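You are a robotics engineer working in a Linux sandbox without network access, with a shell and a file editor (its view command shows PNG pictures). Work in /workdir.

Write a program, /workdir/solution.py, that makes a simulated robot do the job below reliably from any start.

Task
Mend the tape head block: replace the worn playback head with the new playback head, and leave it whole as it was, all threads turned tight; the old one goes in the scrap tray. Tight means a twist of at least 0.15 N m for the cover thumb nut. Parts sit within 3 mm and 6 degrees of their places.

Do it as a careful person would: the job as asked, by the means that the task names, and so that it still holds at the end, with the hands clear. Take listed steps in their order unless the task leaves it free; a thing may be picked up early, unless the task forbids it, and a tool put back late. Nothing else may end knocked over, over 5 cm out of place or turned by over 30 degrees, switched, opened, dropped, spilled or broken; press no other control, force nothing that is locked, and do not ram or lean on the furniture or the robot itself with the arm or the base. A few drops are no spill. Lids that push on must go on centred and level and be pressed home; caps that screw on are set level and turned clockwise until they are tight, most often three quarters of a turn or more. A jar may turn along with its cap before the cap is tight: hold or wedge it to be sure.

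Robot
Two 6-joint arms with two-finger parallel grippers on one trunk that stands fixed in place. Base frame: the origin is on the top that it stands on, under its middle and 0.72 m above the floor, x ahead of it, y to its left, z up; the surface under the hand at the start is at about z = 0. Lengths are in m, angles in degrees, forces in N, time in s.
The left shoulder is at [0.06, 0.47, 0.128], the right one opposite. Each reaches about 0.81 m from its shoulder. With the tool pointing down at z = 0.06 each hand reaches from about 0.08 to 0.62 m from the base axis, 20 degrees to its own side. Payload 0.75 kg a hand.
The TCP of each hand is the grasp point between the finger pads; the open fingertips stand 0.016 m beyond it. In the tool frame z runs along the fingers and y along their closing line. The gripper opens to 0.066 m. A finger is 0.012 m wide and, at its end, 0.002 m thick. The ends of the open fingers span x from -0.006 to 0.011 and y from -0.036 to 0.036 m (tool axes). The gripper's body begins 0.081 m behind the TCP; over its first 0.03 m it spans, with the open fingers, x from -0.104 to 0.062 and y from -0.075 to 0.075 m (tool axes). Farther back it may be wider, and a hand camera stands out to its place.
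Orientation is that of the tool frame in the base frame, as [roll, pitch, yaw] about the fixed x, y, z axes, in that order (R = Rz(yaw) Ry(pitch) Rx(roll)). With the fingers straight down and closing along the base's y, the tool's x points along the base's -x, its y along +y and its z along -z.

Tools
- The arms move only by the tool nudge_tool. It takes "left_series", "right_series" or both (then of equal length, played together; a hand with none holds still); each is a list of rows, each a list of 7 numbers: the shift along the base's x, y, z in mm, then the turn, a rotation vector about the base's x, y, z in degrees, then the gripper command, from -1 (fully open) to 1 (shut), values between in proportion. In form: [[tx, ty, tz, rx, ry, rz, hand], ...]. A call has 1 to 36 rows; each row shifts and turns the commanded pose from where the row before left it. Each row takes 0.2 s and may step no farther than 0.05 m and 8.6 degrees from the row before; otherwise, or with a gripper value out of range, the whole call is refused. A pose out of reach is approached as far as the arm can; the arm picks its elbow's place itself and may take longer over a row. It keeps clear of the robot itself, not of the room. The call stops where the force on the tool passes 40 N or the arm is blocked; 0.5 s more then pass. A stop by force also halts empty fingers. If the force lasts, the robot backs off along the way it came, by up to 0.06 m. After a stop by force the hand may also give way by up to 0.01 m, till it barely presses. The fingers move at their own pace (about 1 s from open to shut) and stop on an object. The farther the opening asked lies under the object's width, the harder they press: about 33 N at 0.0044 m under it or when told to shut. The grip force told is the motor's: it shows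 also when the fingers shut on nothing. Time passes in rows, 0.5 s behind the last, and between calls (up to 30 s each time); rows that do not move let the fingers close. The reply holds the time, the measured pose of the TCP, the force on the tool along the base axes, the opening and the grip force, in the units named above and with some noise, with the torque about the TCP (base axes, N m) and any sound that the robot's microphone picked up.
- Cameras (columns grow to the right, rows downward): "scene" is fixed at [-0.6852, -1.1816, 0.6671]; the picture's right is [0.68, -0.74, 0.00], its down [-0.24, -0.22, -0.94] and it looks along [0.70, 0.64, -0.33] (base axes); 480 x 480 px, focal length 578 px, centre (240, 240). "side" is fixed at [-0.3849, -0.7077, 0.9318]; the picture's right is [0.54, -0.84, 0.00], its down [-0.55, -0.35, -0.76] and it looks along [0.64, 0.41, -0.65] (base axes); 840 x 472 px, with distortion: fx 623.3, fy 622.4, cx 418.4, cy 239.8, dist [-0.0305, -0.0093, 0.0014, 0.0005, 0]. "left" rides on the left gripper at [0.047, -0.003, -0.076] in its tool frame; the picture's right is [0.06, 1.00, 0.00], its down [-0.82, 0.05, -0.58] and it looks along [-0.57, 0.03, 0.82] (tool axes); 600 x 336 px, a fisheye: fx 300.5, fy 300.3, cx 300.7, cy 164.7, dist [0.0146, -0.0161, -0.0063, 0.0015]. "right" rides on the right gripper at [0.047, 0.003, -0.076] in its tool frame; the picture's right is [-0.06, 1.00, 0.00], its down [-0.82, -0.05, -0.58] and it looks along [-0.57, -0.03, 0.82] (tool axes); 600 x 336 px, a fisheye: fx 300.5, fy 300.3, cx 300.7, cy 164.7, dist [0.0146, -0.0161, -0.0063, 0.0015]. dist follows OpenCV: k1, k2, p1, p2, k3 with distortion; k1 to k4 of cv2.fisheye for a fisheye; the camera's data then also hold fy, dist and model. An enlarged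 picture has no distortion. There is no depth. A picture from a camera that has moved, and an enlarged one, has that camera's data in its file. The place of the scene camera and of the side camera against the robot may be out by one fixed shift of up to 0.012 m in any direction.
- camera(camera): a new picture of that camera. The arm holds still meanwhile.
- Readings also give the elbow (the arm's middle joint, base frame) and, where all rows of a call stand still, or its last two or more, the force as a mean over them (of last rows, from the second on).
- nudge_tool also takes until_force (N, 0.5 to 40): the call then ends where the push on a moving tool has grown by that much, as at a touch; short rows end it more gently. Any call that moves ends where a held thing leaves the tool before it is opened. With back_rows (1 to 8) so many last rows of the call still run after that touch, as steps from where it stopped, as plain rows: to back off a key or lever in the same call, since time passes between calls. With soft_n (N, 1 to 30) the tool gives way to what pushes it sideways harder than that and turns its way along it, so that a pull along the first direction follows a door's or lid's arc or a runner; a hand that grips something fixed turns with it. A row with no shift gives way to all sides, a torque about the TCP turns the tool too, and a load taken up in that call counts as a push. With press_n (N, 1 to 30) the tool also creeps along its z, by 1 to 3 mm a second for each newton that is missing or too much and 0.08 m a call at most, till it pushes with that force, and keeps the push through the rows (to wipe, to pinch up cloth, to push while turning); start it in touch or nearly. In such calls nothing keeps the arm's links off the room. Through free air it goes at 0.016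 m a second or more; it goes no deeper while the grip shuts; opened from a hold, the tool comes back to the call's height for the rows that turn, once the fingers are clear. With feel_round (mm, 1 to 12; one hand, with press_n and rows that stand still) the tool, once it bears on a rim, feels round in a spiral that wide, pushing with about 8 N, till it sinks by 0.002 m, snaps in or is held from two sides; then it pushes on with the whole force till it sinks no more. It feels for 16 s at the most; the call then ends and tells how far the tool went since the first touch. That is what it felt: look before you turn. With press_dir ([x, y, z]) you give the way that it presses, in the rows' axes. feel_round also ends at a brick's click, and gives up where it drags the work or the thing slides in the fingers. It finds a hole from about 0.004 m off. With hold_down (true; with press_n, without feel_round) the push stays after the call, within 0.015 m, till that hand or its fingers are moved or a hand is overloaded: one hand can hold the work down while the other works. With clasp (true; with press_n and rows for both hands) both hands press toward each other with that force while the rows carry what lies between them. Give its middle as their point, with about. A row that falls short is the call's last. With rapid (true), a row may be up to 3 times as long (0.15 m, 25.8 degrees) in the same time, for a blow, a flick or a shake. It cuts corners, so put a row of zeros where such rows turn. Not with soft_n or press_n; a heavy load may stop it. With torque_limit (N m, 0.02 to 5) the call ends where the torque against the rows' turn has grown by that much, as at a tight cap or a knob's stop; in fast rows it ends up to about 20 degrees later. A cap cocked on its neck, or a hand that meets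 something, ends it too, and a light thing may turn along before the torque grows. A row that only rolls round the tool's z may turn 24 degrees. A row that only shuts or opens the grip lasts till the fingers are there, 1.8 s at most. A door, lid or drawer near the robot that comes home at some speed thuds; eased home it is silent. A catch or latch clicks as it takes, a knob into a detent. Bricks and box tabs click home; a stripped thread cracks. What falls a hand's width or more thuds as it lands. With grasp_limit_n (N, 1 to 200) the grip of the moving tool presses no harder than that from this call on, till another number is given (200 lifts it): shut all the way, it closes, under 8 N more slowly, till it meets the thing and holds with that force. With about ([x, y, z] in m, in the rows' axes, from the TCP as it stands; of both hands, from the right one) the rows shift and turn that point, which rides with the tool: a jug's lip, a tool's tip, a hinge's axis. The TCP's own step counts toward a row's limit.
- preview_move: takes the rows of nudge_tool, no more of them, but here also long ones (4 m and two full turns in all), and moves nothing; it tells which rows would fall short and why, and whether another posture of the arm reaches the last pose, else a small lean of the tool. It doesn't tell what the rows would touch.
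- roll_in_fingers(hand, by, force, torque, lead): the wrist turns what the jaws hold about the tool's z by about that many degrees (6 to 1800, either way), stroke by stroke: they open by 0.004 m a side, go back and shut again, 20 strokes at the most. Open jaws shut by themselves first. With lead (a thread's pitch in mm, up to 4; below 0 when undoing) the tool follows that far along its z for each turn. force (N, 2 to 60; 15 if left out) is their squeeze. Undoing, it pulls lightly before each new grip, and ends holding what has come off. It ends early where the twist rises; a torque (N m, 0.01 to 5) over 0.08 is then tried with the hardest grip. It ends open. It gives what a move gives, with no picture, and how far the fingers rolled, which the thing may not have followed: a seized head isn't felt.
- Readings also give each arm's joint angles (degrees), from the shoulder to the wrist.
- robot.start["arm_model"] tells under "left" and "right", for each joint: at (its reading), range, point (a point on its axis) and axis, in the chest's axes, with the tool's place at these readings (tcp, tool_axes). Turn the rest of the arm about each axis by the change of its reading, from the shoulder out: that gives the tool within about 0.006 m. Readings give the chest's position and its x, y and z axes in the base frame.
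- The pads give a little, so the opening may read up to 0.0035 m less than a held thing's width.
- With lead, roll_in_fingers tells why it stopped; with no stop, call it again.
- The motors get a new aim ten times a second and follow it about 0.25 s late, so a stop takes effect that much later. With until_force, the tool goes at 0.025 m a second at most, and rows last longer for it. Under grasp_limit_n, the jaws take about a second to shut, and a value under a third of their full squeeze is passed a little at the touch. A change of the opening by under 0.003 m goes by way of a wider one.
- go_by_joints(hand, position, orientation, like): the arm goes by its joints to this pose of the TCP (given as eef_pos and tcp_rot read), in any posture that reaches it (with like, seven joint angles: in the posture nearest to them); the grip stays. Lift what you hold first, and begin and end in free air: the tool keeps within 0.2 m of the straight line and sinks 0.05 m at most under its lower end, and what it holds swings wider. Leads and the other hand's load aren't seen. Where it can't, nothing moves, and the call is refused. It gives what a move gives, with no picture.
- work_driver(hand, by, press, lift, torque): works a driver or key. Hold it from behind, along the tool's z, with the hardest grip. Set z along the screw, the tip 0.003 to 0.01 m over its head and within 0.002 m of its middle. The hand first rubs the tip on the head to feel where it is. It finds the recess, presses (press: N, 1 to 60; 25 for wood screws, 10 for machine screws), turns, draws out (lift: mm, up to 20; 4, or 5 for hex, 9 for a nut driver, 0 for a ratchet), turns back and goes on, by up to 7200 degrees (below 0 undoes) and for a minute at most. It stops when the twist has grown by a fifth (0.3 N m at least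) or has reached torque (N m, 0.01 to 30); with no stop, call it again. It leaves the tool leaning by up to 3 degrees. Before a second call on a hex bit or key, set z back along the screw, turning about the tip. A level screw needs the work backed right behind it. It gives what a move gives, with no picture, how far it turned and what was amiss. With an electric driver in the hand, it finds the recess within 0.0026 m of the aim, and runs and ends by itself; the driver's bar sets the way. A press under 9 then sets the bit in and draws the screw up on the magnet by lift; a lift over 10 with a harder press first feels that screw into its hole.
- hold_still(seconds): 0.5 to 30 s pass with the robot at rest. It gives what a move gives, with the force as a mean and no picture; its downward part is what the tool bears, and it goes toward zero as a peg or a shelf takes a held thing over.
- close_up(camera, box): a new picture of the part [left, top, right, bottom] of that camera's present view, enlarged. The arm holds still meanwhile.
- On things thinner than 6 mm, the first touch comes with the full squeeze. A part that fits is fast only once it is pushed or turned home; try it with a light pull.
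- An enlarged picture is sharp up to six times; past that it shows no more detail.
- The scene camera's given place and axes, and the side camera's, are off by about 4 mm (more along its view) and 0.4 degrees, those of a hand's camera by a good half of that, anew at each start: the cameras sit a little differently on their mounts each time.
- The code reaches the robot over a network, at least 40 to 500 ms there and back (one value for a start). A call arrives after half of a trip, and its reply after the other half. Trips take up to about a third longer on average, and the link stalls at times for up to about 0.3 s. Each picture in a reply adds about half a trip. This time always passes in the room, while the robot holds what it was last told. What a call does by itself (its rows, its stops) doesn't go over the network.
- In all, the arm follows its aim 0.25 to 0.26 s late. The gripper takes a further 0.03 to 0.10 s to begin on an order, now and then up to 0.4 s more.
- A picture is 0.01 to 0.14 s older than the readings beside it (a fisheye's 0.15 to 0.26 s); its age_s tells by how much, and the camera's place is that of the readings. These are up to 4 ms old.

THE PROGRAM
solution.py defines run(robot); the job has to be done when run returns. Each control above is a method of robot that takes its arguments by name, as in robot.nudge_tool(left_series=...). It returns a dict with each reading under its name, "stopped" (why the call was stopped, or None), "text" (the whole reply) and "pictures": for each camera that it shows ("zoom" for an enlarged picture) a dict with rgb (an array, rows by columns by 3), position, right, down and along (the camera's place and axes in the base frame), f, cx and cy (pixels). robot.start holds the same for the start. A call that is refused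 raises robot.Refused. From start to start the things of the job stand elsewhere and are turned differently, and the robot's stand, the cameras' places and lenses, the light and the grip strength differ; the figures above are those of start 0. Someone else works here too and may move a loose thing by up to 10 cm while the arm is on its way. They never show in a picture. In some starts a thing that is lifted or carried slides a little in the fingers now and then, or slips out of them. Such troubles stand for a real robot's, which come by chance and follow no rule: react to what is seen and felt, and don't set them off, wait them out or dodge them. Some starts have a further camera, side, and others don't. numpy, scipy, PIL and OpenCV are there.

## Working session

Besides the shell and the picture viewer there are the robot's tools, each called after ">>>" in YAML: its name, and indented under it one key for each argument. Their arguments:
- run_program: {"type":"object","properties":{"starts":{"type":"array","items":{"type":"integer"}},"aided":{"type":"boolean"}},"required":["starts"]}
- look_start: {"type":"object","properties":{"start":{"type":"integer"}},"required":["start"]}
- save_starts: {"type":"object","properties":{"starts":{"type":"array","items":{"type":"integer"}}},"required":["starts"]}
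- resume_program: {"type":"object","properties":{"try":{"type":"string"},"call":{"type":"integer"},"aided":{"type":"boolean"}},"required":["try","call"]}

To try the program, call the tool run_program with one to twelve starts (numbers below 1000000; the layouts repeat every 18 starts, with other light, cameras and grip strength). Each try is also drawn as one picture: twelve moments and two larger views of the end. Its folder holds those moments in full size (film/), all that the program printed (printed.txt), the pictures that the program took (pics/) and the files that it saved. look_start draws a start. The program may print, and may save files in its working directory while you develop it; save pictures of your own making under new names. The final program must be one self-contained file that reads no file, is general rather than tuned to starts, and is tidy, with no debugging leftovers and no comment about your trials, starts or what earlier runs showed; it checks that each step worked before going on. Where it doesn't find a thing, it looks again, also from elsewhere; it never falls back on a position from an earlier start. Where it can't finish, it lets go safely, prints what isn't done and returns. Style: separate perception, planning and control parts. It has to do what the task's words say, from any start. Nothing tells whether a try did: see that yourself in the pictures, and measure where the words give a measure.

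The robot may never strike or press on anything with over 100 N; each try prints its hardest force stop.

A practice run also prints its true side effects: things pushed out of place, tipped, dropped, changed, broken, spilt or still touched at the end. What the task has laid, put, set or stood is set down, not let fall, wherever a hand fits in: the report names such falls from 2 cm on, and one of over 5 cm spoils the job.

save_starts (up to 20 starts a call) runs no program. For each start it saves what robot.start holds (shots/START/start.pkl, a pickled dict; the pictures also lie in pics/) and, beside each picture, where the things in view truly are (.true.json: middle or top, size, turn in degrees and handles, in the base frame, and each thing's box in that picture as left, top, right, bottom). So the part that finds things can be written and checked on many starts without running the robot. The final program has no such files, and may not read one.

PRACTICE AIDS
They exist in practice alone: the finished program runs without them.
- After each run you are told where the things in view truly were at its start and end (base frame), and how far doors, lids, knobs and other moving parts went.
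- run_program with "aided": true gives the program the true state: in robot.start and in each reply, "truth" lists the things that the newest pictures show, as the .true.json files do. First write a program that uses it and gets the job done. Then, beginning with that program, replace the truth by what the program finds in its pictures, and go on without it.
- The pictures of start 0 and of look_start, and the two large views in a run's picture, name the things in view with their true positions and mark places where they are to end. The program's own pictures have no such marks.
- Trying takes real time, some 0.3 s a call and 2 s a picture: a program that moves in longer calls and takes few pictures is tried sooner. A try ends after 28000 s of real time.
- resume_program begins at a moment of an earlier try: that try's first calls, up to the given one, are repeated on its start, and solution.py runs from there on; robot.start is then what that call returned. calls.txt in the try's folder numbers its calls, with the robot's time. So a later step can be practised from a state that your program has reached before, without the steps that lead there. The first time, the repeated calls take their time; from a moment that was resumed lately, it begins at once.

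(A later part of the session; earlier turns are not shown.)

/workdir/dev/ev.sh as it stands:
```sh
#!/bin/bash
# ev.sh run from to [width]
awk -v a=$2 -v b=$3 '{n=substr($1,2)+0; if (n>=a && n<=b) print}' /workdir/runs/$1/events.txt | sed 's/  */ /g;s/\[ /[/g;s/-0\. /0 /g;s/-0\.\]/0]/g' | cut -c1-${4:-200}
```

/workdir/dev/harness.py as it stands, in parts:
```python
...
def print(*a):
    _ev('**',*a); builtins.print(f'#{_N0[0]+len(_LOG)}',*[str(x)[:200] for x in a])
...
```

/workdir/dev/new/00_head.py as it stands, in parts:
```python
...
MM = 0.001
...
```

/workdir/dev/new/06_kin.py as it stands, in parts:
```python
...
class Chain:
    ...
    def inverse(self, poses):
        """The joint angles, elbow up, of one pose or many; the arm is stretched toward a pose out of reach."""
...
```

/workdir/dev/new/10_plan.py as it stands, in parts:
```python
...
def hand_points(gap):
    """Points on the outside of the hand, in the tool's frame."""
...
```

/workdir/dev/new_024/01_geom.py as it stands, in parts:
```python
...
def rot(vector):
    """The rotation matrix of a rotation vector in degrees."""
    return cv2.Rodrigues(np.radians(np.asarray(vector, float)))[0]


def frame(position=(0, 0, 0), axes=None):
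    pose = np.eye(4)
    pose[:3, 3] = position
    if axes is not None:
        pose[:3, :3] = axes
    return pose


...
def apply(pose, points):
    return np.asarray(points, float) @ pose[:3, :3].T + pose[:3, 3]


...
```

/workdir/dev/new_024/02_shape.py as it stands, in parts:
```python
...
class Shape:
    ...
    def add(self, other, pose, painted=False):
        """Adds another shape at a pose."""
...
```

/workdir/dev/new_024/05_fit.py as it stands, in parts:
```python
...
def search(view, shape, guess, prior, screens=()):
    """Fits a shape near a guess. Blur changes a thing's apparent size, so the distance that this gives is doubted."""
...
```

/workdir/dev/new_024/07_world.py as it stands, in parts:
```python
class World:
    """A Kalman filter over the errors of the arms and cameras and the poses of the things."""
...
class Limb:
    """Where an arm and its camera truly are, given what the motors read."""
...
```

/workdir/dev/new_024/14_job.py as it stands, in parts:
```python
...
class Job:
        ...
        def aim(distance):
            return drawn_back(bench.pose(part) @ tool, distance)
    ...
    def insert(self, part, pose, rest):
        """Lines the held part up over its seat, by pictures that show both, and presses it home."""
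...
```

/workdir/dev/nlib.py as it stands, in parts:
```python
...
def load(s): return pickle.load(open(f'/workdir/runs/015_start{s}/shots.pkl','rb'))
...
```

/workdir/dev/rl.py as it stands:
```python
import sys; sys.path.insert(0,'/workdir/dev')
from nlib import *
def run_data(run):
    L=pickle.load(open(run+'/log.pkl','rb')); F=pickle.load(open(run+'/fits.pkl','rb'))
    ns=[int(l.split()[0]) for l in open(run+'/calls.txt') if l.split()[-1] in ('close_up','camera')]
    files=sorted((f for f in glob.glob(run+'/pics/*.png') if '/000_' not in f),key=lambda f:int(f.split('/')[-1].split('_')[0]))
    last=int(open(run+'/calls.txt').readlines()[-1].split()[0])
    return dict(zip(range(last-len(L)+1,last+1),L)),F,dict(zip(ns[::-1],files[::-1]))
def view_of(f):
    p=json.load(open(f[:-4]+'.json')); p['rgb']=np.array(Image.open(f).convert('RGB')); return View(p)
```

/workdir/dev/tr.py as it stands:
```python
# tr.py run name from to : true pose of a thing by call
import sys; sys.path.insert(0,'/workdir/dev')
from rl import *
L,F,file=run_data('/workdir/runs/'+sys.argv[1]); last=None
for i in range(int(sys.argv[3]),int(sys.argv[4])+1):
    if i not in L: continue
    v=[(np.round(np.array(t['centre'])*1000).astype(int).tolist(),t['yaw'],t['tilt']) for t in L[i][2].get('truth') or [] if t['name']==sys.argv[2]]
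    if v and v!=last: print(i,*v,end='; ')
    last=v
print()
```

```bash
cd /workdir; dev/ev.sh 027_start15 0 40 170 | grep -v swing | head -12; echo; grep -nE "STEP|descend|feel|seating|\!|closed" runs/027_start17/events.txt | sed -n '/STEP fit the new/,/STEP fit the cover/p' | sed 's/  */ /g' | cut -c1-250; echo; awk '/STEP put the worn/,/STEP fit the new/' runs/027_start7/events.txt | sed 's/  */ /g' | cut -c1-220
```

```text
#0 t0 STEP clear the view cpu1
#6 t12 STEP find the head block cpu1
#22 t38 examine head block [560. 468. 0.] False 0.26/420[-4.3 0.9 1.6][-0.3 4.1 2.7] False cpu4
#24 t46 examine head block [208. 180. 0.] False 0.16/420[-0.7 0.9 -3.7][-1.3 0.7 1.2] False cpu2
#27 t56 examine head block [328. -716. 0.] False 0.15/348[0.5 0.1 -3.4][-0.5 -0.6 1.1] False cpu4

201:#242 t626 STEP fit the new head cpu80
208:#252 t648 closed new head 0.021 33.5
217:#264 t668 ! ['heard: snap'] None
218:#266 t672 descend 0 0.3,0.1,10.2 0.0,0.6,7.5 -0.0,0.7,3.7 -0.2,0.7,1.5 -0.3,0.8,1.5 F [2, -9, -8, 9, -10]
224:#272 t682 seating new head 0.79/75[ 0.8 0.4 -1. ][ 0.2 0. -0.3] [ 0.2 -0.3 1.6 0.7 0.5 -0.1]
225:#272 t682 STEP fit the hum shield cpu84
233:#281 t702 closed hum shield 0.0302 33.0
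242:#303 t736 descend 0 -0.1,0.1,38.7 0.5,0.1,29.3 -0.2,0.3,20.4 -0.5,0.4,16.4 -0.0,0.5,9.1 0.0,0.3,2.4 -0.6,-0.0,-0.7 -0.6,-0.1,-0.7 F [-2, 1, 0, 0, -2, 3, 10, 4]
248:#309 t746 seating hum shield 0.91/58[ 1.7 0.2 -2.3][ 0.3 0.3 -0. ] [-0.2 0.3 0.1 -0.3 0.2 0.3]
249:#309 t746 STEP fit the cover cpu89

#188 t502 STEP put the worn head in the scrap tray cpu76
#188 t502 plan worn head right final [249.8 60.6 4. ] yaw-128 up1.00 grip z [ 0. 0. -1.] q [ 70. 49. 49. -0. 82. 108.] cpu0.2
#189 t506 swing r 11 top 114 miss [ 0. -1.4 -0.7]
#190 t506 see head block r True 0.73/567[ 0.2 -0.8 0.6][-0. 0.2 0.1] [ 347.1 -144.1 -0.1] yaw-42 up1.00
#192 t508 see head block r True 0.67/414[ 0.4 -0.2 0.6][ 0. 0.1 -0. ] [ 347.2 -144.4 -0.1] yaw-42 up1.00
#192 t508 settle 0 [0.2 0.5 1. ] [ 0. -0.1 0. ]
#193 t510 settle 0 [ 0.2 0.7 -0.7] [-0. -0.2 -0.1]
#194 t511 closed worn head 0.0208 33.1
#195 t511 ! ['heard: pop'] None
#196 t513 see held r True 0.62/51[-0.1 -0.4 -0.1][-0.1 0.2 -0.3] [ 3.6 0.1 34.4] yaw-90 up-1.00
#196 t513 plan worn head right final [249.7 60.6 4. ] yaw82 up1.00 grip z [ 0. -0. -1.] q [ 71. 49. 49. -0. 82. -102.] cpu0.1
#197 t518 swing r 19 top 100 miss [ 0.2 0.1 -6.1]
#198 t518 see held r True 0.46/52[ 0.1 1.1 -2.2][ 0.3 -0. 0.1] 0.84/28[-0. 5.1 0.7][17.5 0. 0.2] [-2.7 0.1 35.8] yaw-90 up-0.96
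#198 t518 see scrap tray r True 0.53/158[ 0.7 0.7 -1.4][0. 0.1 0.1] [264.2 79.4 -0. ] yaw82 up1.00
#202 t524 descend 0.0 1.6,0.4,6.2 0.1,-2.0,4.6 0.2,-2.4,4.1 F [-2, 4, -1]
#205 t530 swing r 9 top 76 miss [ 1. -0.8 -1. ]
#207 t535 swing r 11 top 70 miss [ 0.5 -0.3 -0.3]
#209 t541 swing r 17 top 77 miss [ 1. -0.7 -1.7]
#210 t541 colour 0.99
#210 t541 colour 1.0
#210 t541 colour 0.91
#210 t541 fits 0.31/71 0.28/88 0.39/83 0.58/59 0.29/80 0.41/82 0.53/65 0.18/100 0.29/84 0.29/61 0.29/77 0.28/94 0.36/58
#210 t541 see worn head r False 0.23/72[ -0.1 -0.7 -12.3][-0. 0. -0.2] 0.25/76[ 3.9 -6. -6.2][-0. -0. -1.2] [229.2 68.7 1.5] yaw-8 up1.00
#210 t541 see worn head r True 0.20/77[ 1.9 -0.7 -8.3][-0. -0.2 -0.1] 0.41/82[-1.1 -7.6 -2.1][-0. 0.1 2.2] [228.1 61.9 -1.8] yaw-5 up1.00
#210 t541 examine worn head [249. 63.5 0. ] True [226.9 61.2 -0. ] yaw-5 up1.00 cpu6
#210 t541 STEP fit the new head cpu85grep: warning: stray \ before !
```

```bash
cd /workdir; python dev/tr.py 027_start17 'playback head' 258 272 | cut -c1-160; echo; python dev/tr.py 027_start7 'worn playback head' 195 204| cut -c1-160; python dev/vf.py runs/027_start7 /tmp/a.png 1.3 196 198:0 198:1
```

```text
258 ([348, -23, 46], -26.0, 2); 259 ([347, -21, 43], -26.0, 2); 260 ([347, -22, 44], -26.0, 2); 261 ([347, -21, 44], -26.0, 3); 262 ([347, -21, 41], -26.0, 2); 

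195 ([389, -175, 53], -42.0, 1); 197 ([256, 62, 43], 82.0, 0); 199 ([257, 62, 23], 83.0, 16); 200 ([257, 65, 21], 83.0, 16); 201 ([257, 65, 20], 83.0, 17); 202 
196 [(0, 391, np.float64(0.62))]
198 [(0, 391, np.float64(0.46)), (1, 391, np.float64(0.84)), (2, 936, np.float64(0.53))]
198 [(0, 391, np.float64(0.46)), (1, 391, np.float64(0.84)), (2, 936, np.float64(0.53))]
```

View /tmp/a.png

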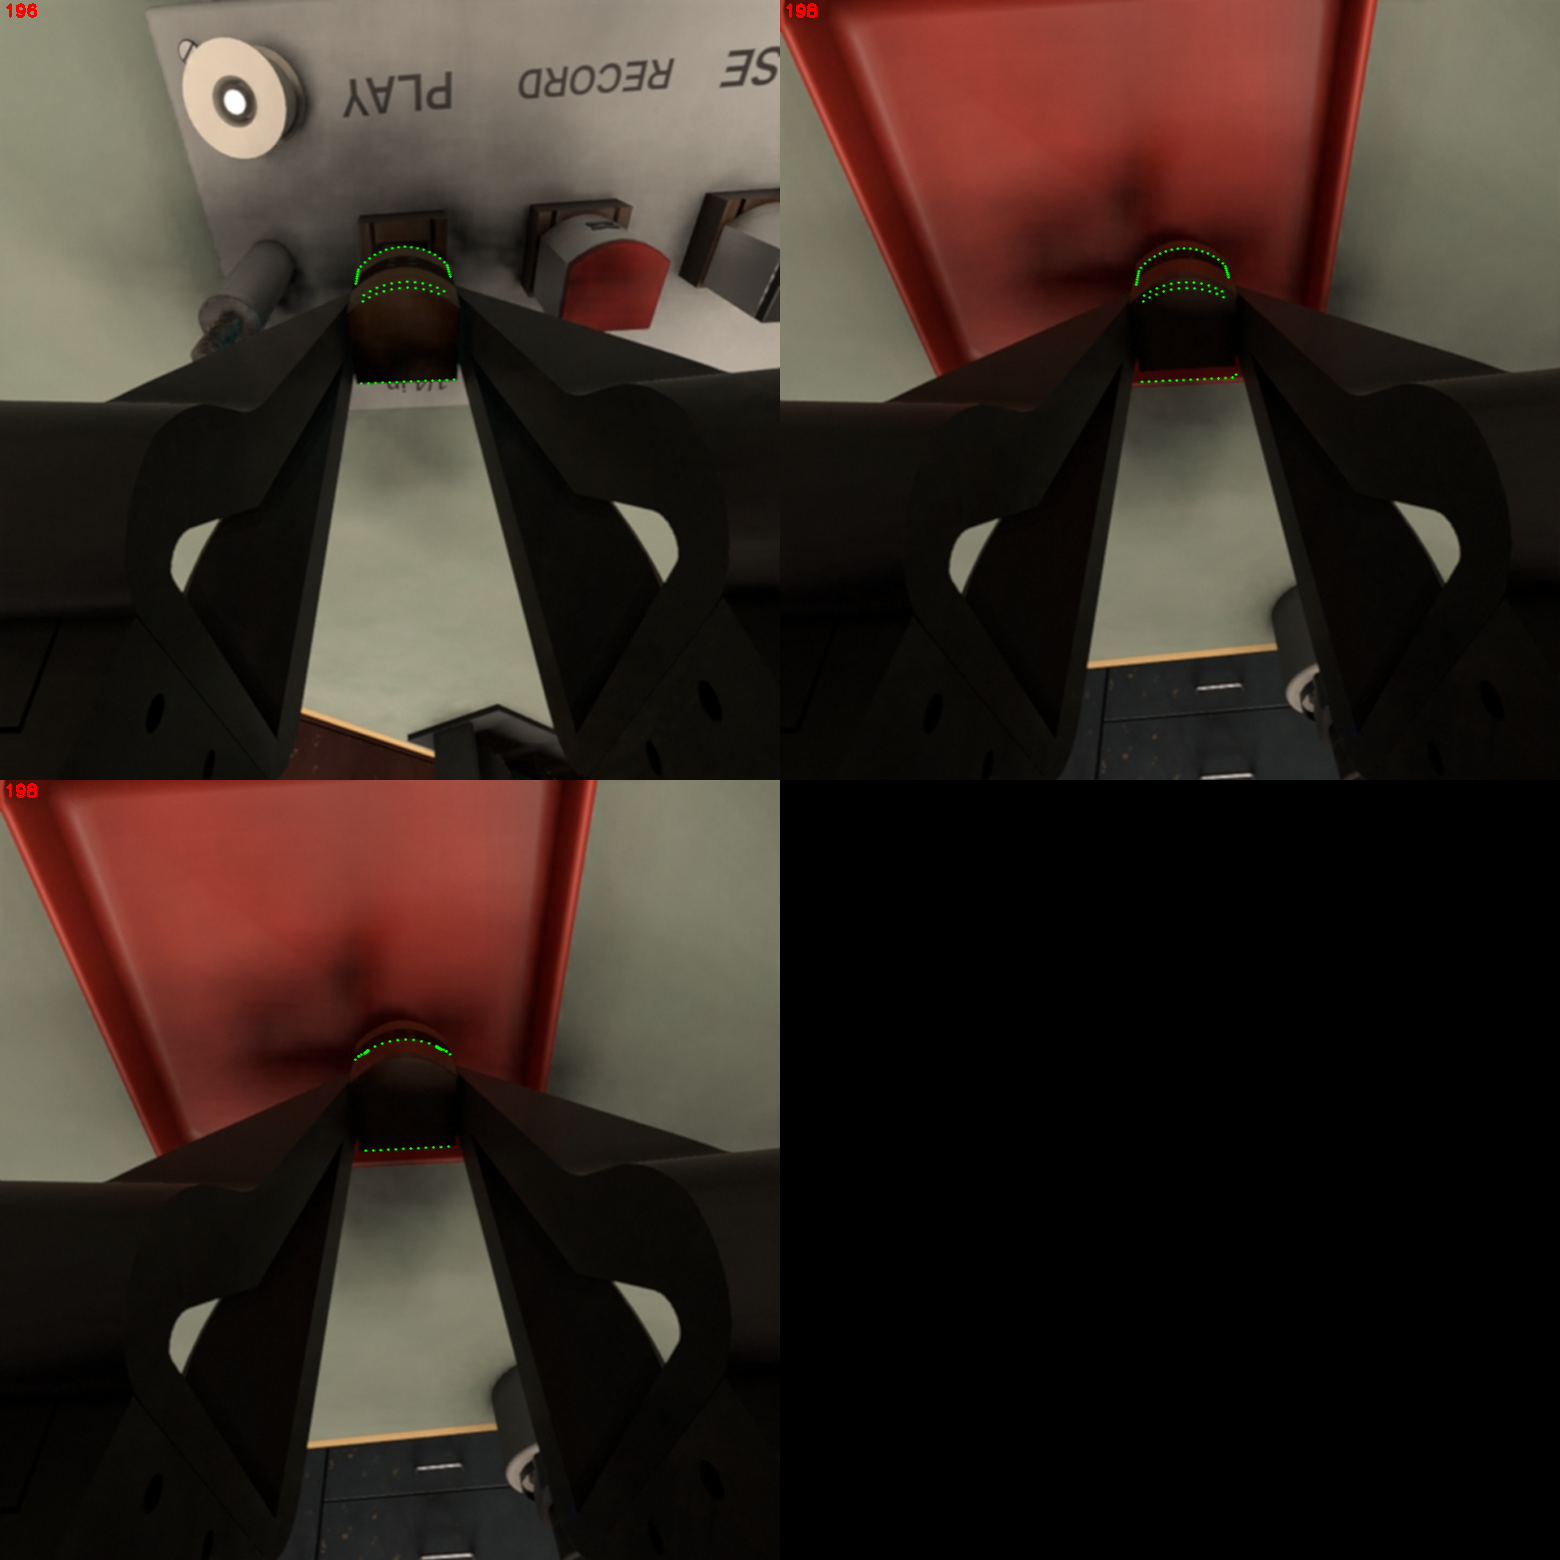

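```bash
cd /workdir; sed -n 1,135p dev/new/05_fit.py; grep -h "see held" runs/02[047]_*/events.txt | grep -E "/[0-9]+.*/[0-9]+" | wc -l; for r in runs/02[47]_*; do grep "see held" $r/events.txt | grep -E "/[0-9]+.*/[0-9]+" | sed "s/  */ /g;s/\[ /[/g;s/^/${r##*_start} /;s/see held//;s/yaw.*up/up/" | cut -c1-150; done
```

```text
# ======================================================================================================================
# Perception: fitting models to pictures
# ======================================================================================================================

def clarity(strength):
    """How sure an edge of this strength is, from 0 to 1."""
    return strength ** 2 / (strength ** 2 + 0.25 ** 2)


class Trace:
    """The edges of a shape as a view would show them, with the shape at a pose in the camera's frame."""

    def __init__(self, view, shape, pose, screens=()):
        edges = shape.edges_seen_from(inv(pose)[:3, 3])
        points = apply(pose, edges[:, :3])
        keep = (points[:, 2] > 0.01) & view.shows(view.project(points))
        for screen, screen_pose in screens:
            back = inv(screen_pose)
            keep[keep] = ~screen.hides(back[:3, 3], apply(back, points[keep]), margin=0.0)
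        edges, points = edges[keep], points[keep]
        self.view, self.pixels = view, view.project(points)
        along = view.project(points + 1e-4 * edges[:, 3:6] @ pose[:3, :3].T) - self.pixels
        self.along = unit(along)
        self.across = self.along[:, ::-1] * [1, -1]
        self.weights = edges[:, 13] * np.minimum(np.linalg.norm(along, axis=1) * shape.spacing / 1e-4 / 5.0, 1.0)
        slope = np.stack([np.sum((view.project(points + 1e-5 * axis) - self.pixels) * self.across, 1) / 1e-5
                          for axis in pose[:3, :3].T], 1)
        self.slopes = np.hstack([slope, np.cross(edges[:, :3], slope)])

    def contrast(self, reach):
        """The strength of edges at whole pixels across each edge point, from -reach to reach."""
        lines = self.pixels[:, None] + np.arange(-reach - 1, reach + 2)[:, None] * self.across[:, None]
        taps = [sample(self.view.tone, lines + k * self.along[:, None]) for k in (-2, 0, 2)]
        profile = sum(taps) / 3
        across = np.linalg.norm(profile[:, 2:] - profile[:, :-2], axis=2) / 2
        along = np.linalg.norm(taps[2] - taps[0], axis=2)[:, 1:-1] / 4
        return np.maximum(across - along, 0) * self.view.shows(lines[:, 1:-1], 1)

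    def match(self, tolerance):
        """For each edge point the offset to the likeliest edge in the picture, and the trust in it."""
        reach = int(np.ceil(2.5 * tolerance)) + 2
        strength = self.contrast(reach)
        left, middle, right = strength[:, :-2], strength[:, 1:-1], strength[:, 2:]
        peak = (middle > left) & (middle >= right)
        offsets = np.arange(1 - reach, reach) + peak * (left - right) / np.minimum(left + right - 2 * middle, -1e-6) / 2
        odds = peak * clarity(middle) * np.exp(-0.5 * (offsets / tolerance) ** 2)
        best = (np.arange(len(odds)), odds.argmax(1))
        return offsets[best], odds[best] ** 2 / (odds.sum(1) + 1e-6)


@dataclass
class Fit:
    """A pose, its covariance in its own frame, and the share of the shape's edges that the picture bears out."""
    pose: np.ndarray
    covariance: np.ndarray
    support: float = 0.0
    length: float = 0.0

    @property
    def evidence(self):
        return (self.support - 0.35) * self.length


def refine(view, shape, guess, prior, screens, start, tolerances=(5, 3.5, 2.5, 1.8, 1.2, 1.0, 1.0)):
    """Draws the shape's edges onto those in the picture, held to a guess by a prior covariance."""
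    pose, stiffness = start, np.linalg.inv(prior)
    for tolerance in tolerances:
        trace = Trace(view, shape, pose, screens)
        if trace.weights.sum() < 6:
            return Fit(guess, prior)
        offsets, trust = trace.match(tolerance)
        pull, step = untwist(inv(pose) @ guess), np.zeros(6)
        for _ in range(3):
            misfit = (offsets - trace.slopes @ step) / tolerance
            weights = trust * trace.weights / (1 + misfit ** 2) / (4 * tolerance ** 2)
            information = trace.slopes.T @ (trace.slopes * weights[:, None]) + stiffness
            step = np.linalg.solve(information, trace.slopes.T @ (weights * offsets) + stiffness @ pull)
        pose = pose @ twist(step)
    return Fit(pose, np.linalg.inv(information), np.average(trust, weights=trace.weights), trace.weights.sum())


def search(view, shape, guess, prior, screens=()):
    """Fits a shape near a guess. Blur changes a thing's apparent size, so the distance that this gives is doubted."""
    eye = inv(guess)[:3, 3]
    along_sight = np.append(eye, [0, 0, 0]) * 1.5 * np.linalg.norm(eye) / view.focal[0] / np.ptp(shape.edges[:, :2])
    doubt = np.outer(along_sight, along_sight)
    fit = comb(view, shape, guess, prior + doubt, screens)
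    return Fit(fit.pose, fit.covariance + 2 * doubt, fit.support, fit.length)


def comb(view, shape, guess, prior, screens):
    """Looks through the spread of the prior, from coarse to fine, and refines the best poses found there."""
    trace = Trace(view, shape, guess, screens)
    if trace.weights.sum() < 6:
        return Fit(guess, prior)
    root = np.linalg.cholesky(prior)
    slopes = trace.slopes @ root
    wander = np.sqrt(np.average(np.sum(slopes ** 2, 1), weights=trace.weights))
    if wander < 2.0:
        return refine(view, shape, guess, prior, screens, guess, (3, 2, 1.4, 1.0, 1.0))
    reach = int(min(3.5 * wander, 120)) + 4
    chosen = np.arange(0, len(slopes), max(1, len(slopes) // 350))
    clear = clarity(trace.contrast(reach)[chosen])
    clear = np.maximum(clear - cv2.blur(clear, (21, 1)), 0).astype(np.float32)
    slopes, weights = slopes[chosen], trace.weights[chosen] / trace.weights[chosen].sum()
    gram = slopes.T @ (slopes * weights[:, None])
    random = np.random.default_rng(0)
    pool, blur = random.normal(size=(4000, 6)) * 1.2, max(wander / 4, 1.5)
    while True:
        field = cv2.GaussianBlur(clear, (0, 0), sigmaX=blur, sigmaY=1e-3) * blur
        index = np.clip(np.rint(pool @ slopes.T).astype(int) + reach, 0, 2 * reach)
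        scores = field[np.arange(len(field)), index] @ weights - 0.002 * np.sum(pool ** 2, 1)
        rest, best = pool[np.argsort(-scores)[:600]], []
        while len(rest) and len(best) < 12:
            best.append(rest[0])
            rest = rest[np.sum((rest - rest[0]) @ gram * (rest - rest[0]), 1) > max(blur, 2.5) ** 2]
        if blur <= 1.5:
            break
        jitter = np.linalg.cholesky(np.linalg.inv(gram * 3 / blur ** 2 + np.eye(6)))
        pool = np.vstack([best] + [centre + random.normal(size=(200, 6)) @ jitter.T for centre in best])
        blur = max(blur / 1.6, 1.5)
    fits = [refine(view, shape, guess, prior, screens, guess @ twist(root @ draw)) for draw in best[:3]]
    return max(fits, key=lambda fit: fit.support)


class Sweep:
    """Slides a thing, lying in various ways, over a level square and scores its edges and colour at every place."""
    DIRECTIONS = 12

    def __init__(self, look, thing, centre, radius, allowed):
        """The last argument tells for points on the square whether the thing could lie there."""
        self.view, self.camera, self.shape, self.centre = look, look.camera, thing.shape, centre
        extent = np.linalg.norm(self.shape.corners, axis=1).max()
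        pixel = np.linalg.norm(self.camera[:3, 3] - centre) / look.focal[0]
        self.cell = max(min(extent / 30, 3 * MM), 2 * pixel)
26
1 #101 t284  r True 0.52/53 0.58/52 0.58/52 [4.1 -0.1 21.6] up-1.00
1 #195 t512  l True 0.47/71[0.1 -0.8 -2.2][-0.5 -0. -0.1] 0.77/69[0.1 -1.6 -5. ][-1.8 -0. 0. ] [3. 0.1 47. ] up-1.00
1 #341 t762  r True 0.56/52 0.59/52 0.59/52 [3.1 -0. 19.8] up-1.00
11 #297 t760  r True 0.18/47[-0.1 -0.8 1.8][-0.1 0. -0.1] 0.68/57[0. -0.3 -11.8][-1.1 0. -0.1] [3.5 -0.1 44. ] up-1.00
11 #358 t860  l True 0.43/111[0.3 -0.5 -0.7][-0.3 0.2 0.1] 0.85/111[0.8 0.1 -3.4][0. 0.5 0. ] [1.9 0. 25.8] up-1.00
11 #458 t1078  r True 0.06/54[-0. -0.1 -0. ][-0. 0. -0.] 0.70/58[-1.1 0.1 -8.8][0. 1.1 -0. ] [3. -0.2 27.2] up-1.00
9 #92 t255  r True 0.52/55 0.50/54 0.49/54 [2.3 -0.2 19.5] up-1.00
9 #149 t416  l True 0.50/54 0.57/55 0.63/55 [3.4 0.2 21.7] up-1.00
9 #405 t855  r True 0.55/54 0.56/54 0.56/54 [3.3 -0.1 21.2] up-1.00
10 #439 t1119  l True 0.56/54 0.56/54 0.63/54 [3.2 0.1 20.9] up-1.00
11 #165 t489  l True 0.24/111[-0.1 -0.1 -0.4][-0. 0.2 -0.1] 0.83/114[-0.1 -0. -3.4][-0. 0.3 0.1] [2.8 -0. 25.5] up-1.00
16 #291 t798  r True 0.57/65 0.58/66 0.58/66 [25.1 0.2 11.9] up0.01
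17 #170 t495  r True 0.55/54 0.54/53 0.54/53 [3.9 -0.2 22.1] up-1.00
17 #434 t1020  r True 0.57/52 0.55/53 0.55/52 [2.9 -0. 22.3] up-1.00
7 #198 t518  r True 0.46/52[0.1 1.1 -2.2][0.3 -0. 0.1] 0.84/28[-0. 5.1 0.7][17.5 0. 0.2] [-2.7 0.1 35.8] up-0.96
7 #283 t663  r True 0.21/111[0. 0.1 -0.1][0. -0.2 0. ] 0.76/112[0. -0.1 -5.1][0. 0.2 -0.1] [3.6 -0. 28. ] up-1.00
7 #316 t712  r True 0.57/53 0.69/54 0.70/54 [2.5 0.1 21. ] up-1.00
8 #290 t718  r True 0.54/65 0.63/67 0.61/69 [25.4 0.2 13.8] up-0.01
8 #292 t726  r True 0.52/65 0.56/68 0.56/68 [25.3 0.2 13.9] up-0.01
8 #370 t875  r True 0.55/113 0.70/114 0.72/115 [5.4 0. 44.8] up-1.00
8 #372 t879  r True 0.47/118[0.6 -1.2 0.1][-0.8 -0. 0. ] 0.80/115[0.2 0.6 -8.8][-2.3 -0. -0.1] [6.4 0.1 49.1] up-1.00
```

```bash
cd /workdir; dev/ev.sh 027_start10 36 68 200 | grep -v "see "; echo; dev/ev.sh 027_start11 218 226 230;  echo; dev/ev.sh 027_start8 166 192 200 | grep -v swing
```

```text
#37 t100 swing l 17 top 120 miss [-1.4 -1.1 1.6]
#39 t105 swing l 14 top 121 miss [-1.3 -0.8 -1.2]
#40 t105 colour 0.98
#40 t105 colour 0.92
#40 t105 colour 1.0
#40 t105 fits 0.56/304 0.56/304 0.61/293 0.57/298 0.55/304 0.61/293 0.57/298 0.43/290 0.33/293 0.40/299
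#40 t105 examine scrap tray [276. 204. 0.] True [270.1 220.1 0. ] yaw-89 up1.00 cpu5
#40 t105 STEP find the new head cpu27
#41 t111 swing l 4 top 104 miss [0.9 -1.3 -0.1]
#42 t111 examine new head [348. 120. 0.] False 0.29/48[0.3 0 1.2][-0.5 0.5 0.4] False cpu1
#43 t118 swing l 18 top 330 miss [2.9 -1.2 0 ]
#44 t118 ! ["right hand out of reach, approached as far as the arm can: row 14 (row 14: the arm would meet the robot's body; short by 0.014 m and 1.0 degrees)"] None
#45 t123 ** Could not find the new head yet: a pose was out of reach.
#48 t134 swing r 29 top 191 miss [-1.8 2.2 0.4]
#49 t134 examine new head [348. 120. 0.] False 0.13/60[0.8 -0.8 0.2][0 -1.6 0.1] False cpu2
#50 t134 ! ["right hand out of reach, approached as far as the arm can: row 21 (row 21: the arm would meet the robot's body; short by 0.011 m and 1.0 degrees)"] None
#51 t142 ** Could not find the new head yet: a pose was out of reach.
#54 t151 swing r 20 top 133 miss [-2. -2.5 1.2]
#55 t151 examine new head [348. 120. 0.] False 0.12/58[1. -0.5 0.1][0 -2. -0.1] False cpu1
#56 t161 swing r 33 top 180 miss [1.4 -1. -1.9]
#57 t161 examine new head [156. -500. 0.] False 0.20/54[0 -0.3 0.1][-0.2 0 1.6] False cpu2
#58 t167 swing r 13 top 330 miss [-0.2 -0.8 -1. ]
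#59 t167 ! ["left hand out of reach, approached as far as the arm can: row 13 (row 13: the arm would meet the robot's body; short by 0.011 m and 1.0 degrees)"] None
#60 t172 ** Could not find the new head yet: a pose was out of reach.
#63 t180 swing l 14 top 135 miss [-1.3 -0.1 1.2]
#64 t180 examine new head [348. 120. 0.] False 0.17/81[0.8 0.5 1.3][1. -0.1 -0.3] False cpu1
#65 t186 swing l 17 top 330 miss [-1.8 1.8 1.2]
#66 t190 swing r 13 top 330 miss [2. -0.3 0.1]
#67 t190 examine new head [156. -500. 0.] False 0.20/56[-0.1 -0.6 0 ][-0.2 0.1 1.7] False cpu2
#68 t196 swing r 13 top 330 miss [0.9 0 -0.4]

#218 t612 swing r 20 top 330 miss [-0.4 -1. 0.4]
#219 t612 see new head r True 0.70/63[-2. -3.8 -4.5][1.2 -0.2 0.6] [102.2 -240.2 11. ] yaw-41 up0.00
#220 t612 ! ["right hand out of reach, approached as far as the arm can: row 1 (row 1: the arm would meet the robot's body; short by 0.005 m and 1.0 degrees)"] None
#221 t615 ** Could not fit the new head yet: a pose was out of reach.
#223 t618 plan new head right halt [242.1 -647.9 10.8] yaw30 up0.00 grip z [-1. 0. 0] q [-49. -5. 139. 0. 46. -79.] cpu4.0
#224 t625 swing r 11 top 121 miss [-0.7 0 0.4]
#225 t625 see new head r True 0.47/73[1.9 0.6 0.8][0 -0.1 0.1] 0.47/73[1.5 1. 0.7][1. -0.1 0.1] [102.2 -239.8 11. ] yaw-43 up0.00

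#166 t477 ! [] stopped in row 11 (right hand): the held thing left the tool; the commanded pose is now the measured one
#167 t482 ** Could not take off the cover yet: stopped in row 11 (right hand): the held thing left the tool; the commanded pose is now the measured one.
#177 t499 colour 0.67
#177 t499 colour 0.9
#177 t499 colour 0.95
#177 t499 fits 0.77/214 0.77/214 0.83/250 0.91/226
#177 t499 see cover r True 0.72/196[-0.3 1.5 -0.1][-0.1 0.1 0.3] [269.4 -166.7 -1.7] yaw-133 up1.00
#177 t499 see cover r True 0.81/250[0.5 -0.5 1.4][0 0. -0.1] [268.9 -167.1 -1.4] yaw-133 up1.00
#177 t499 examine cover [269. -165.3 0. ] True [268.7 -167. -0.2] yaw-133 up1.00 cpu3
#177 t499 plan cover right final [228. -656. 0.] yaw150 up1.00 grip z [0. 0. -1.] q [-48. -4. 138. 0. 46. -18.] cpu0.2
#179 t504 see cover r True 0.78/182[0.5 0.2 0.1][-0.1 0. 0.2] [268.7 -167.2 -0.3] yaw-133 up1.00
#181 t506 see cover r False 0.02/154[0. -0.2 0. ][0. 0. 0.] 0.07/157[-0.4 -3.2 0. ][0. 0. -1.8] [268.7 -167.2 -0.3] yaw-133 up1.00
#181 t506 ** Could not take off the cover yet: the cover is not where it was.
#189 t522 colour 0.97
#189 t522 colour 0.95
#189 t522 colour 0.99
#189 t522 fits 0.85/165 0.85/165 0.89/224 0.92/233
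#189 t522 see cover r True 0.79/164[0.8 0.2 0.5][0. -0.2 0.2] [354.8 -128.4 -0.1] yaw-138 up1.00
#189 t522 see cover r True 0.89/225[0.9 0.2 0.4][0 -0.1 0 ] [354. -129.1 0.2] yaw-138 up1.00
#189 t522 examine cover [268.7 -167.2 0. ] True [354.1 -129.1 0. ] yaw-138 up1.00 cpu3
#189 t522 plan cover right final [408. -44. 0.] yaw-120 up1.00 grip z [-0.4 0. -0.9] q [49. 31. 89. 8. 36. -16.] cpu0.2
#191 t526 see cover r True 0.85/160[0.5 0.2 0.3][0 -0.1 0. ] [354.1 -129.3 0. ] yaw-138 up1.00
```

```bash
cd /workdir; dev/ev.sh 027_start10 68 100 200 | grep -v "see \|swing" | head -14; python dev/tr.py 027_start10 'playback head' 1 95 | cut -c1-900; cat > dev/body.py <<'E'
import sys,re; sys.path.insert(0,'/workdir/dev')
from rl import *
for run in sys.argv[1:]:
    L,F,file=run_data('runs/'+run); s=int(run.split('start')[1]); start=pickle.load(open(f'/workdir/shots/{s%18}/start.pkl','rb')); w=World()
    for side in ('left','right'):
        limb=Limb(side,start,w); aim=None
        for i,(n,k,r) in L.items():
            if n=='go_by_joints' and k['hand']==side: aim=frame(k['position'],Rotation.from_euler('xyz',k['orientation'],True).as_matrix())
            elif side+'_series' in k and aim is not None:
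                A=[]
                for row in k[side+'_series']: aim=frame(aim[:3,3]+np.array(row[:3])*MM,rot(row[3:6])@aim[:3,:3]); A.append(aim)
                m=re.search(r'can: (rows? [^(]*)\(row (\d+): ([^)]*)',r['text'])
                if m:
                    T=A[int(m[2])-1]; P=apply(T,hand_points(r[side+'_finger_gap'])); d=np.linalg.norm(P[:,:2]-limb.chain.shoulder[:2],axis=1); d0=np.linalg.norm(P[:,:2],axis=1)
                    print(run,i,side,m[1],'of',len(A),m[3][8:40],'tcp',T[:3,3].round(3),'q',limb.chain.inverse(T).round(),'shoulder %.3f z %.2f'%(d.min(),P[d.argmin(),2]),'pole %.3f z %.2f'%(d0.min(),P[d0.argmin(),2]))
E
python dev/body.py 027_start10 027_start11 024_start11 020_start13; python dev/vf.py runs/027_start10 /tmp/a.png 0.8 42 49
```

```text
#70 t200 examine new head [148. 496. 0.] False 0.18/49[-0.1 -1.8 -0.7][-0.1 0.3 -0.1] False cpu2
#90 t248 colour 0.76
#90 t248 colour 0.95
#90 t248 colour 0.89
#90 t248 fits 0.68/76 0.68/76 0.64/67 0.50/78 0.50/76 0.57/67 0.50/67 0.57/77 0.56/68 0.43/69 0.52/77 0.52/75 0.41/72
#90 t248 examine new head [244. 108. 0.] True [278.3 117.1 10.7] yaw-85 up0.00 cpu6
#90 t248 STEP take off the first nut cpu49
#96 t262 settle 2 [-0.5 -0.3 0.9] [0.2 0 0.1]
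#97 t264 settle 0 [-0.1 0.2 0.7] [0.2 -0.1 -0.1]
1 ([349, 122, 16], -166.0, 0); 41 ([269, 116, 12], -172.0, 82); 42 ([267, 115, 11], -139.0, 90); 
027_start10 59 left row 13  of 16 would meet the robot's body; sho tcp [0.17 0.51 0.09] q [ 17. -23. 144.   2.  82.  -7.] shoulder 0.092 z 0.19 pole 0.488 z 0.17
027_start10 44 right row 14  of 17 would meet the robot's body; sho tcp [ 0.18 -0.5   0.09] q [-21. -21. 143.   4.  83.  -0.] shoulder 0.096 z 0.19 pole 0.488 z 0.14
027_start10 50 right row 21  of 24 would meet the robot's body; sho tcp [ 0.17 -0.48  0.09] q [ -0. -23. 144.  -4.  83. -17.] shoulder 0.086 z 0.19 pole 0.446 z 0.17
027_start11 220 right row 1  of 6 would meet the robot's body; sho tcp [ 0.03 -0.27  0.06] q [143.  -6. 153. -54.  66. 149.] shoulder 0.107 z 0.12 pole 0.232 z 0.16
024_start11 232 right row 1  of 6 would meet the robot's body; sho tcp [ 0.03 -0.27  0.06] q [143.  -7. 153. -54.  66. 149.] shoulder 0.106 z 0.12 pole 0.232 z 0.16
42 [(0, 391, np.float64(0.29))]
49 [(0, 391, np.float64(0.13))]
```

View /tmp/a.png

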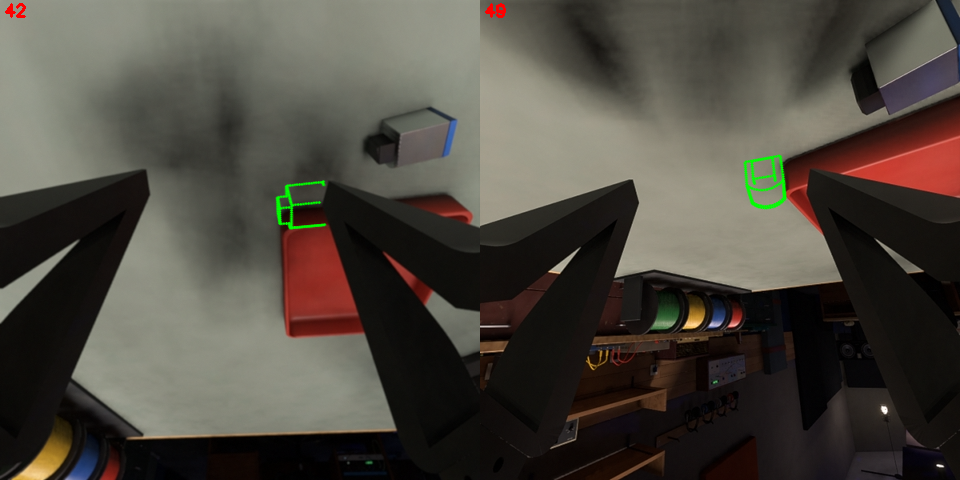

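```bash
cd /workdir; cat > dev/body2.py <<'E'
import sys,re; sys.path.insert(0,'/workdir/dev')
from rl import *
R=[]
for run in sorted(glob.glob('runs/02[047]_*')):
    L,F,file=run_data(run); s=int(run.split('start')[1]); start=pickle.load(open(f'/workdir/shots/{s%18}/start.pkl','rb')); w=World(); HP=hand_points(0.04)
    for side in ('left','right'):
        limb=Limb(side,start,w); aim=None
        for i,(n,k,r) in L.items():
            if n=='go_by_joints' and k['hand']==side: aim=frame(k['position'],Rotation.from_euler('xyz',k['orientation'],True).as_matrix())
            elif side+'_series' in k and aim is not None:
                m=re.search(r'can: (rows? [^(]*)\(row (\d+): the arm would meet',r['text'])
                for j,row in enumerate(k[side+'_series']):
                    aim=frame(aim[:3,3]+np.array(row[:3])*MM,rot(row[3:6])@aim[:3,:3])
                    if m and j+1>int(m[2]): continue
                    P=apply(aim,HP)-limb.chain.shoulder; d=np.linalg.norm(P[:,:2],axis=1)
                    if d.min()<0.115:
                        q=limb.chain.inverse(aim); up=np.radians(q[1]+limb.chain.crook); a=np.radians(q[0]); u=np.array([np.sin(up)*np.cos(a),np.sin(up)*np.sin(a),np.cos(up)])
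                        t=np.clip(P@u,0,0.3); du=np.linalg.norm(P-t[:,None]*u,axis=1)
                        R.append((bool(m and j+1==int(m[2])),s,i,d.min(),P[d.argmin(),2],np.linalg.norm(P,axis=1).min(),du.min(),q[1],q[2],q[4],q[5]))
R=np.array(R); np.set_printoptions(precision=3)
print('fail start call axis z centre upperarm q2 q3 q5 q6'); print(R[R[:,0]>0]); ok=R[R[:,0]==0]
seen=set()
for r in ok[np.argsort(ok[:,6])]:
    if (r[1],r[2]//4) not in seen and len(seen)<14: seen.add((r[1],r[2]//4)); print(r)
E
python dev/body2.py
```

```text
fail start call axis z centre upperarm q2 q3 q5 q6
[[  1.      3.    331.      0.094  -0.023   0.096   0.096 -13.421 159.697  57.623 145.331]
 [  1.     11.    232.      0.106  -0.006   0.107   0.107  -6.509 153.157  65.995 148.898]
 [  1.     10.     59.      0.092   0.059   0.109   0.102 -23.018 144.008  81.571  -7.025]
 [  1.     10.     44.      0.096   0.063   0.112   0.106 -21.028 142.782  83.434  -0.034]
 [  1.     10.     50.      0.086   0.062   0.096   0.096 -23.46  144.383  83.204 -17.049]
 [  1.     11.    220.      0.107  -0.007   0.108   0.108  -6.308 152.99   66.014 149.008]]
[  0.      3.    342.      0.083   0.02    0.085   0.085 -19.285 155.894  70.309 141.482]
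[  0.      3.    338.      0.083   0.021   0.085   0.085 -19.292 155.903  70.271 140.895]
[  0.      3.    346.      0.083   0.02    0.086   0.085 -18.919 155.783  70.213 141.284]
[  0.     13.    220.      0.085   0.026   0.086   0.086 -30.125 155.357  53.824  -7.354]
[  0.     13.    219.      0.086   0.036   0.086   0.086 -31.8   154.001  56.891  -7.441]
[  0.      3.    334.      0.087   0.021   0.089   0.089 -21.199 155.745  68.337 141.181]
[  0.      3.    348.      0.085   0.04    0.093   0.092 -24.592 153.887  72.9   136.79 ]
[  0.      3.    329.      0.092  -0.014   0.092   0.092 -16.969 159.244  60.112 143.568]
[  0.     10.     56.      0.083   0.078   0.092   0.092 -27.216 142.494  87.606  17.434]
[  0.     10.     66.      0.085   0.075   0.094   0.094 -25.873 142.494  87.166  17.434]
[   0.      13.      46.       0.091    0.042    0.1      0.095  -16.518  142.566   70.304 -152.026]
[  0.     10.     69.      0.085   0.074   0.098   0.098 -26.83  143.119  85.34    9.289]
[  0.     10.     52.      0.087   0.072   0.099   0.099 -25.362 142.927  84.669 -17.505]
[  0.     10.     50.      0.087   0.08    0.099   0.099 -26.533 141.958  86.335 -16.864]
```

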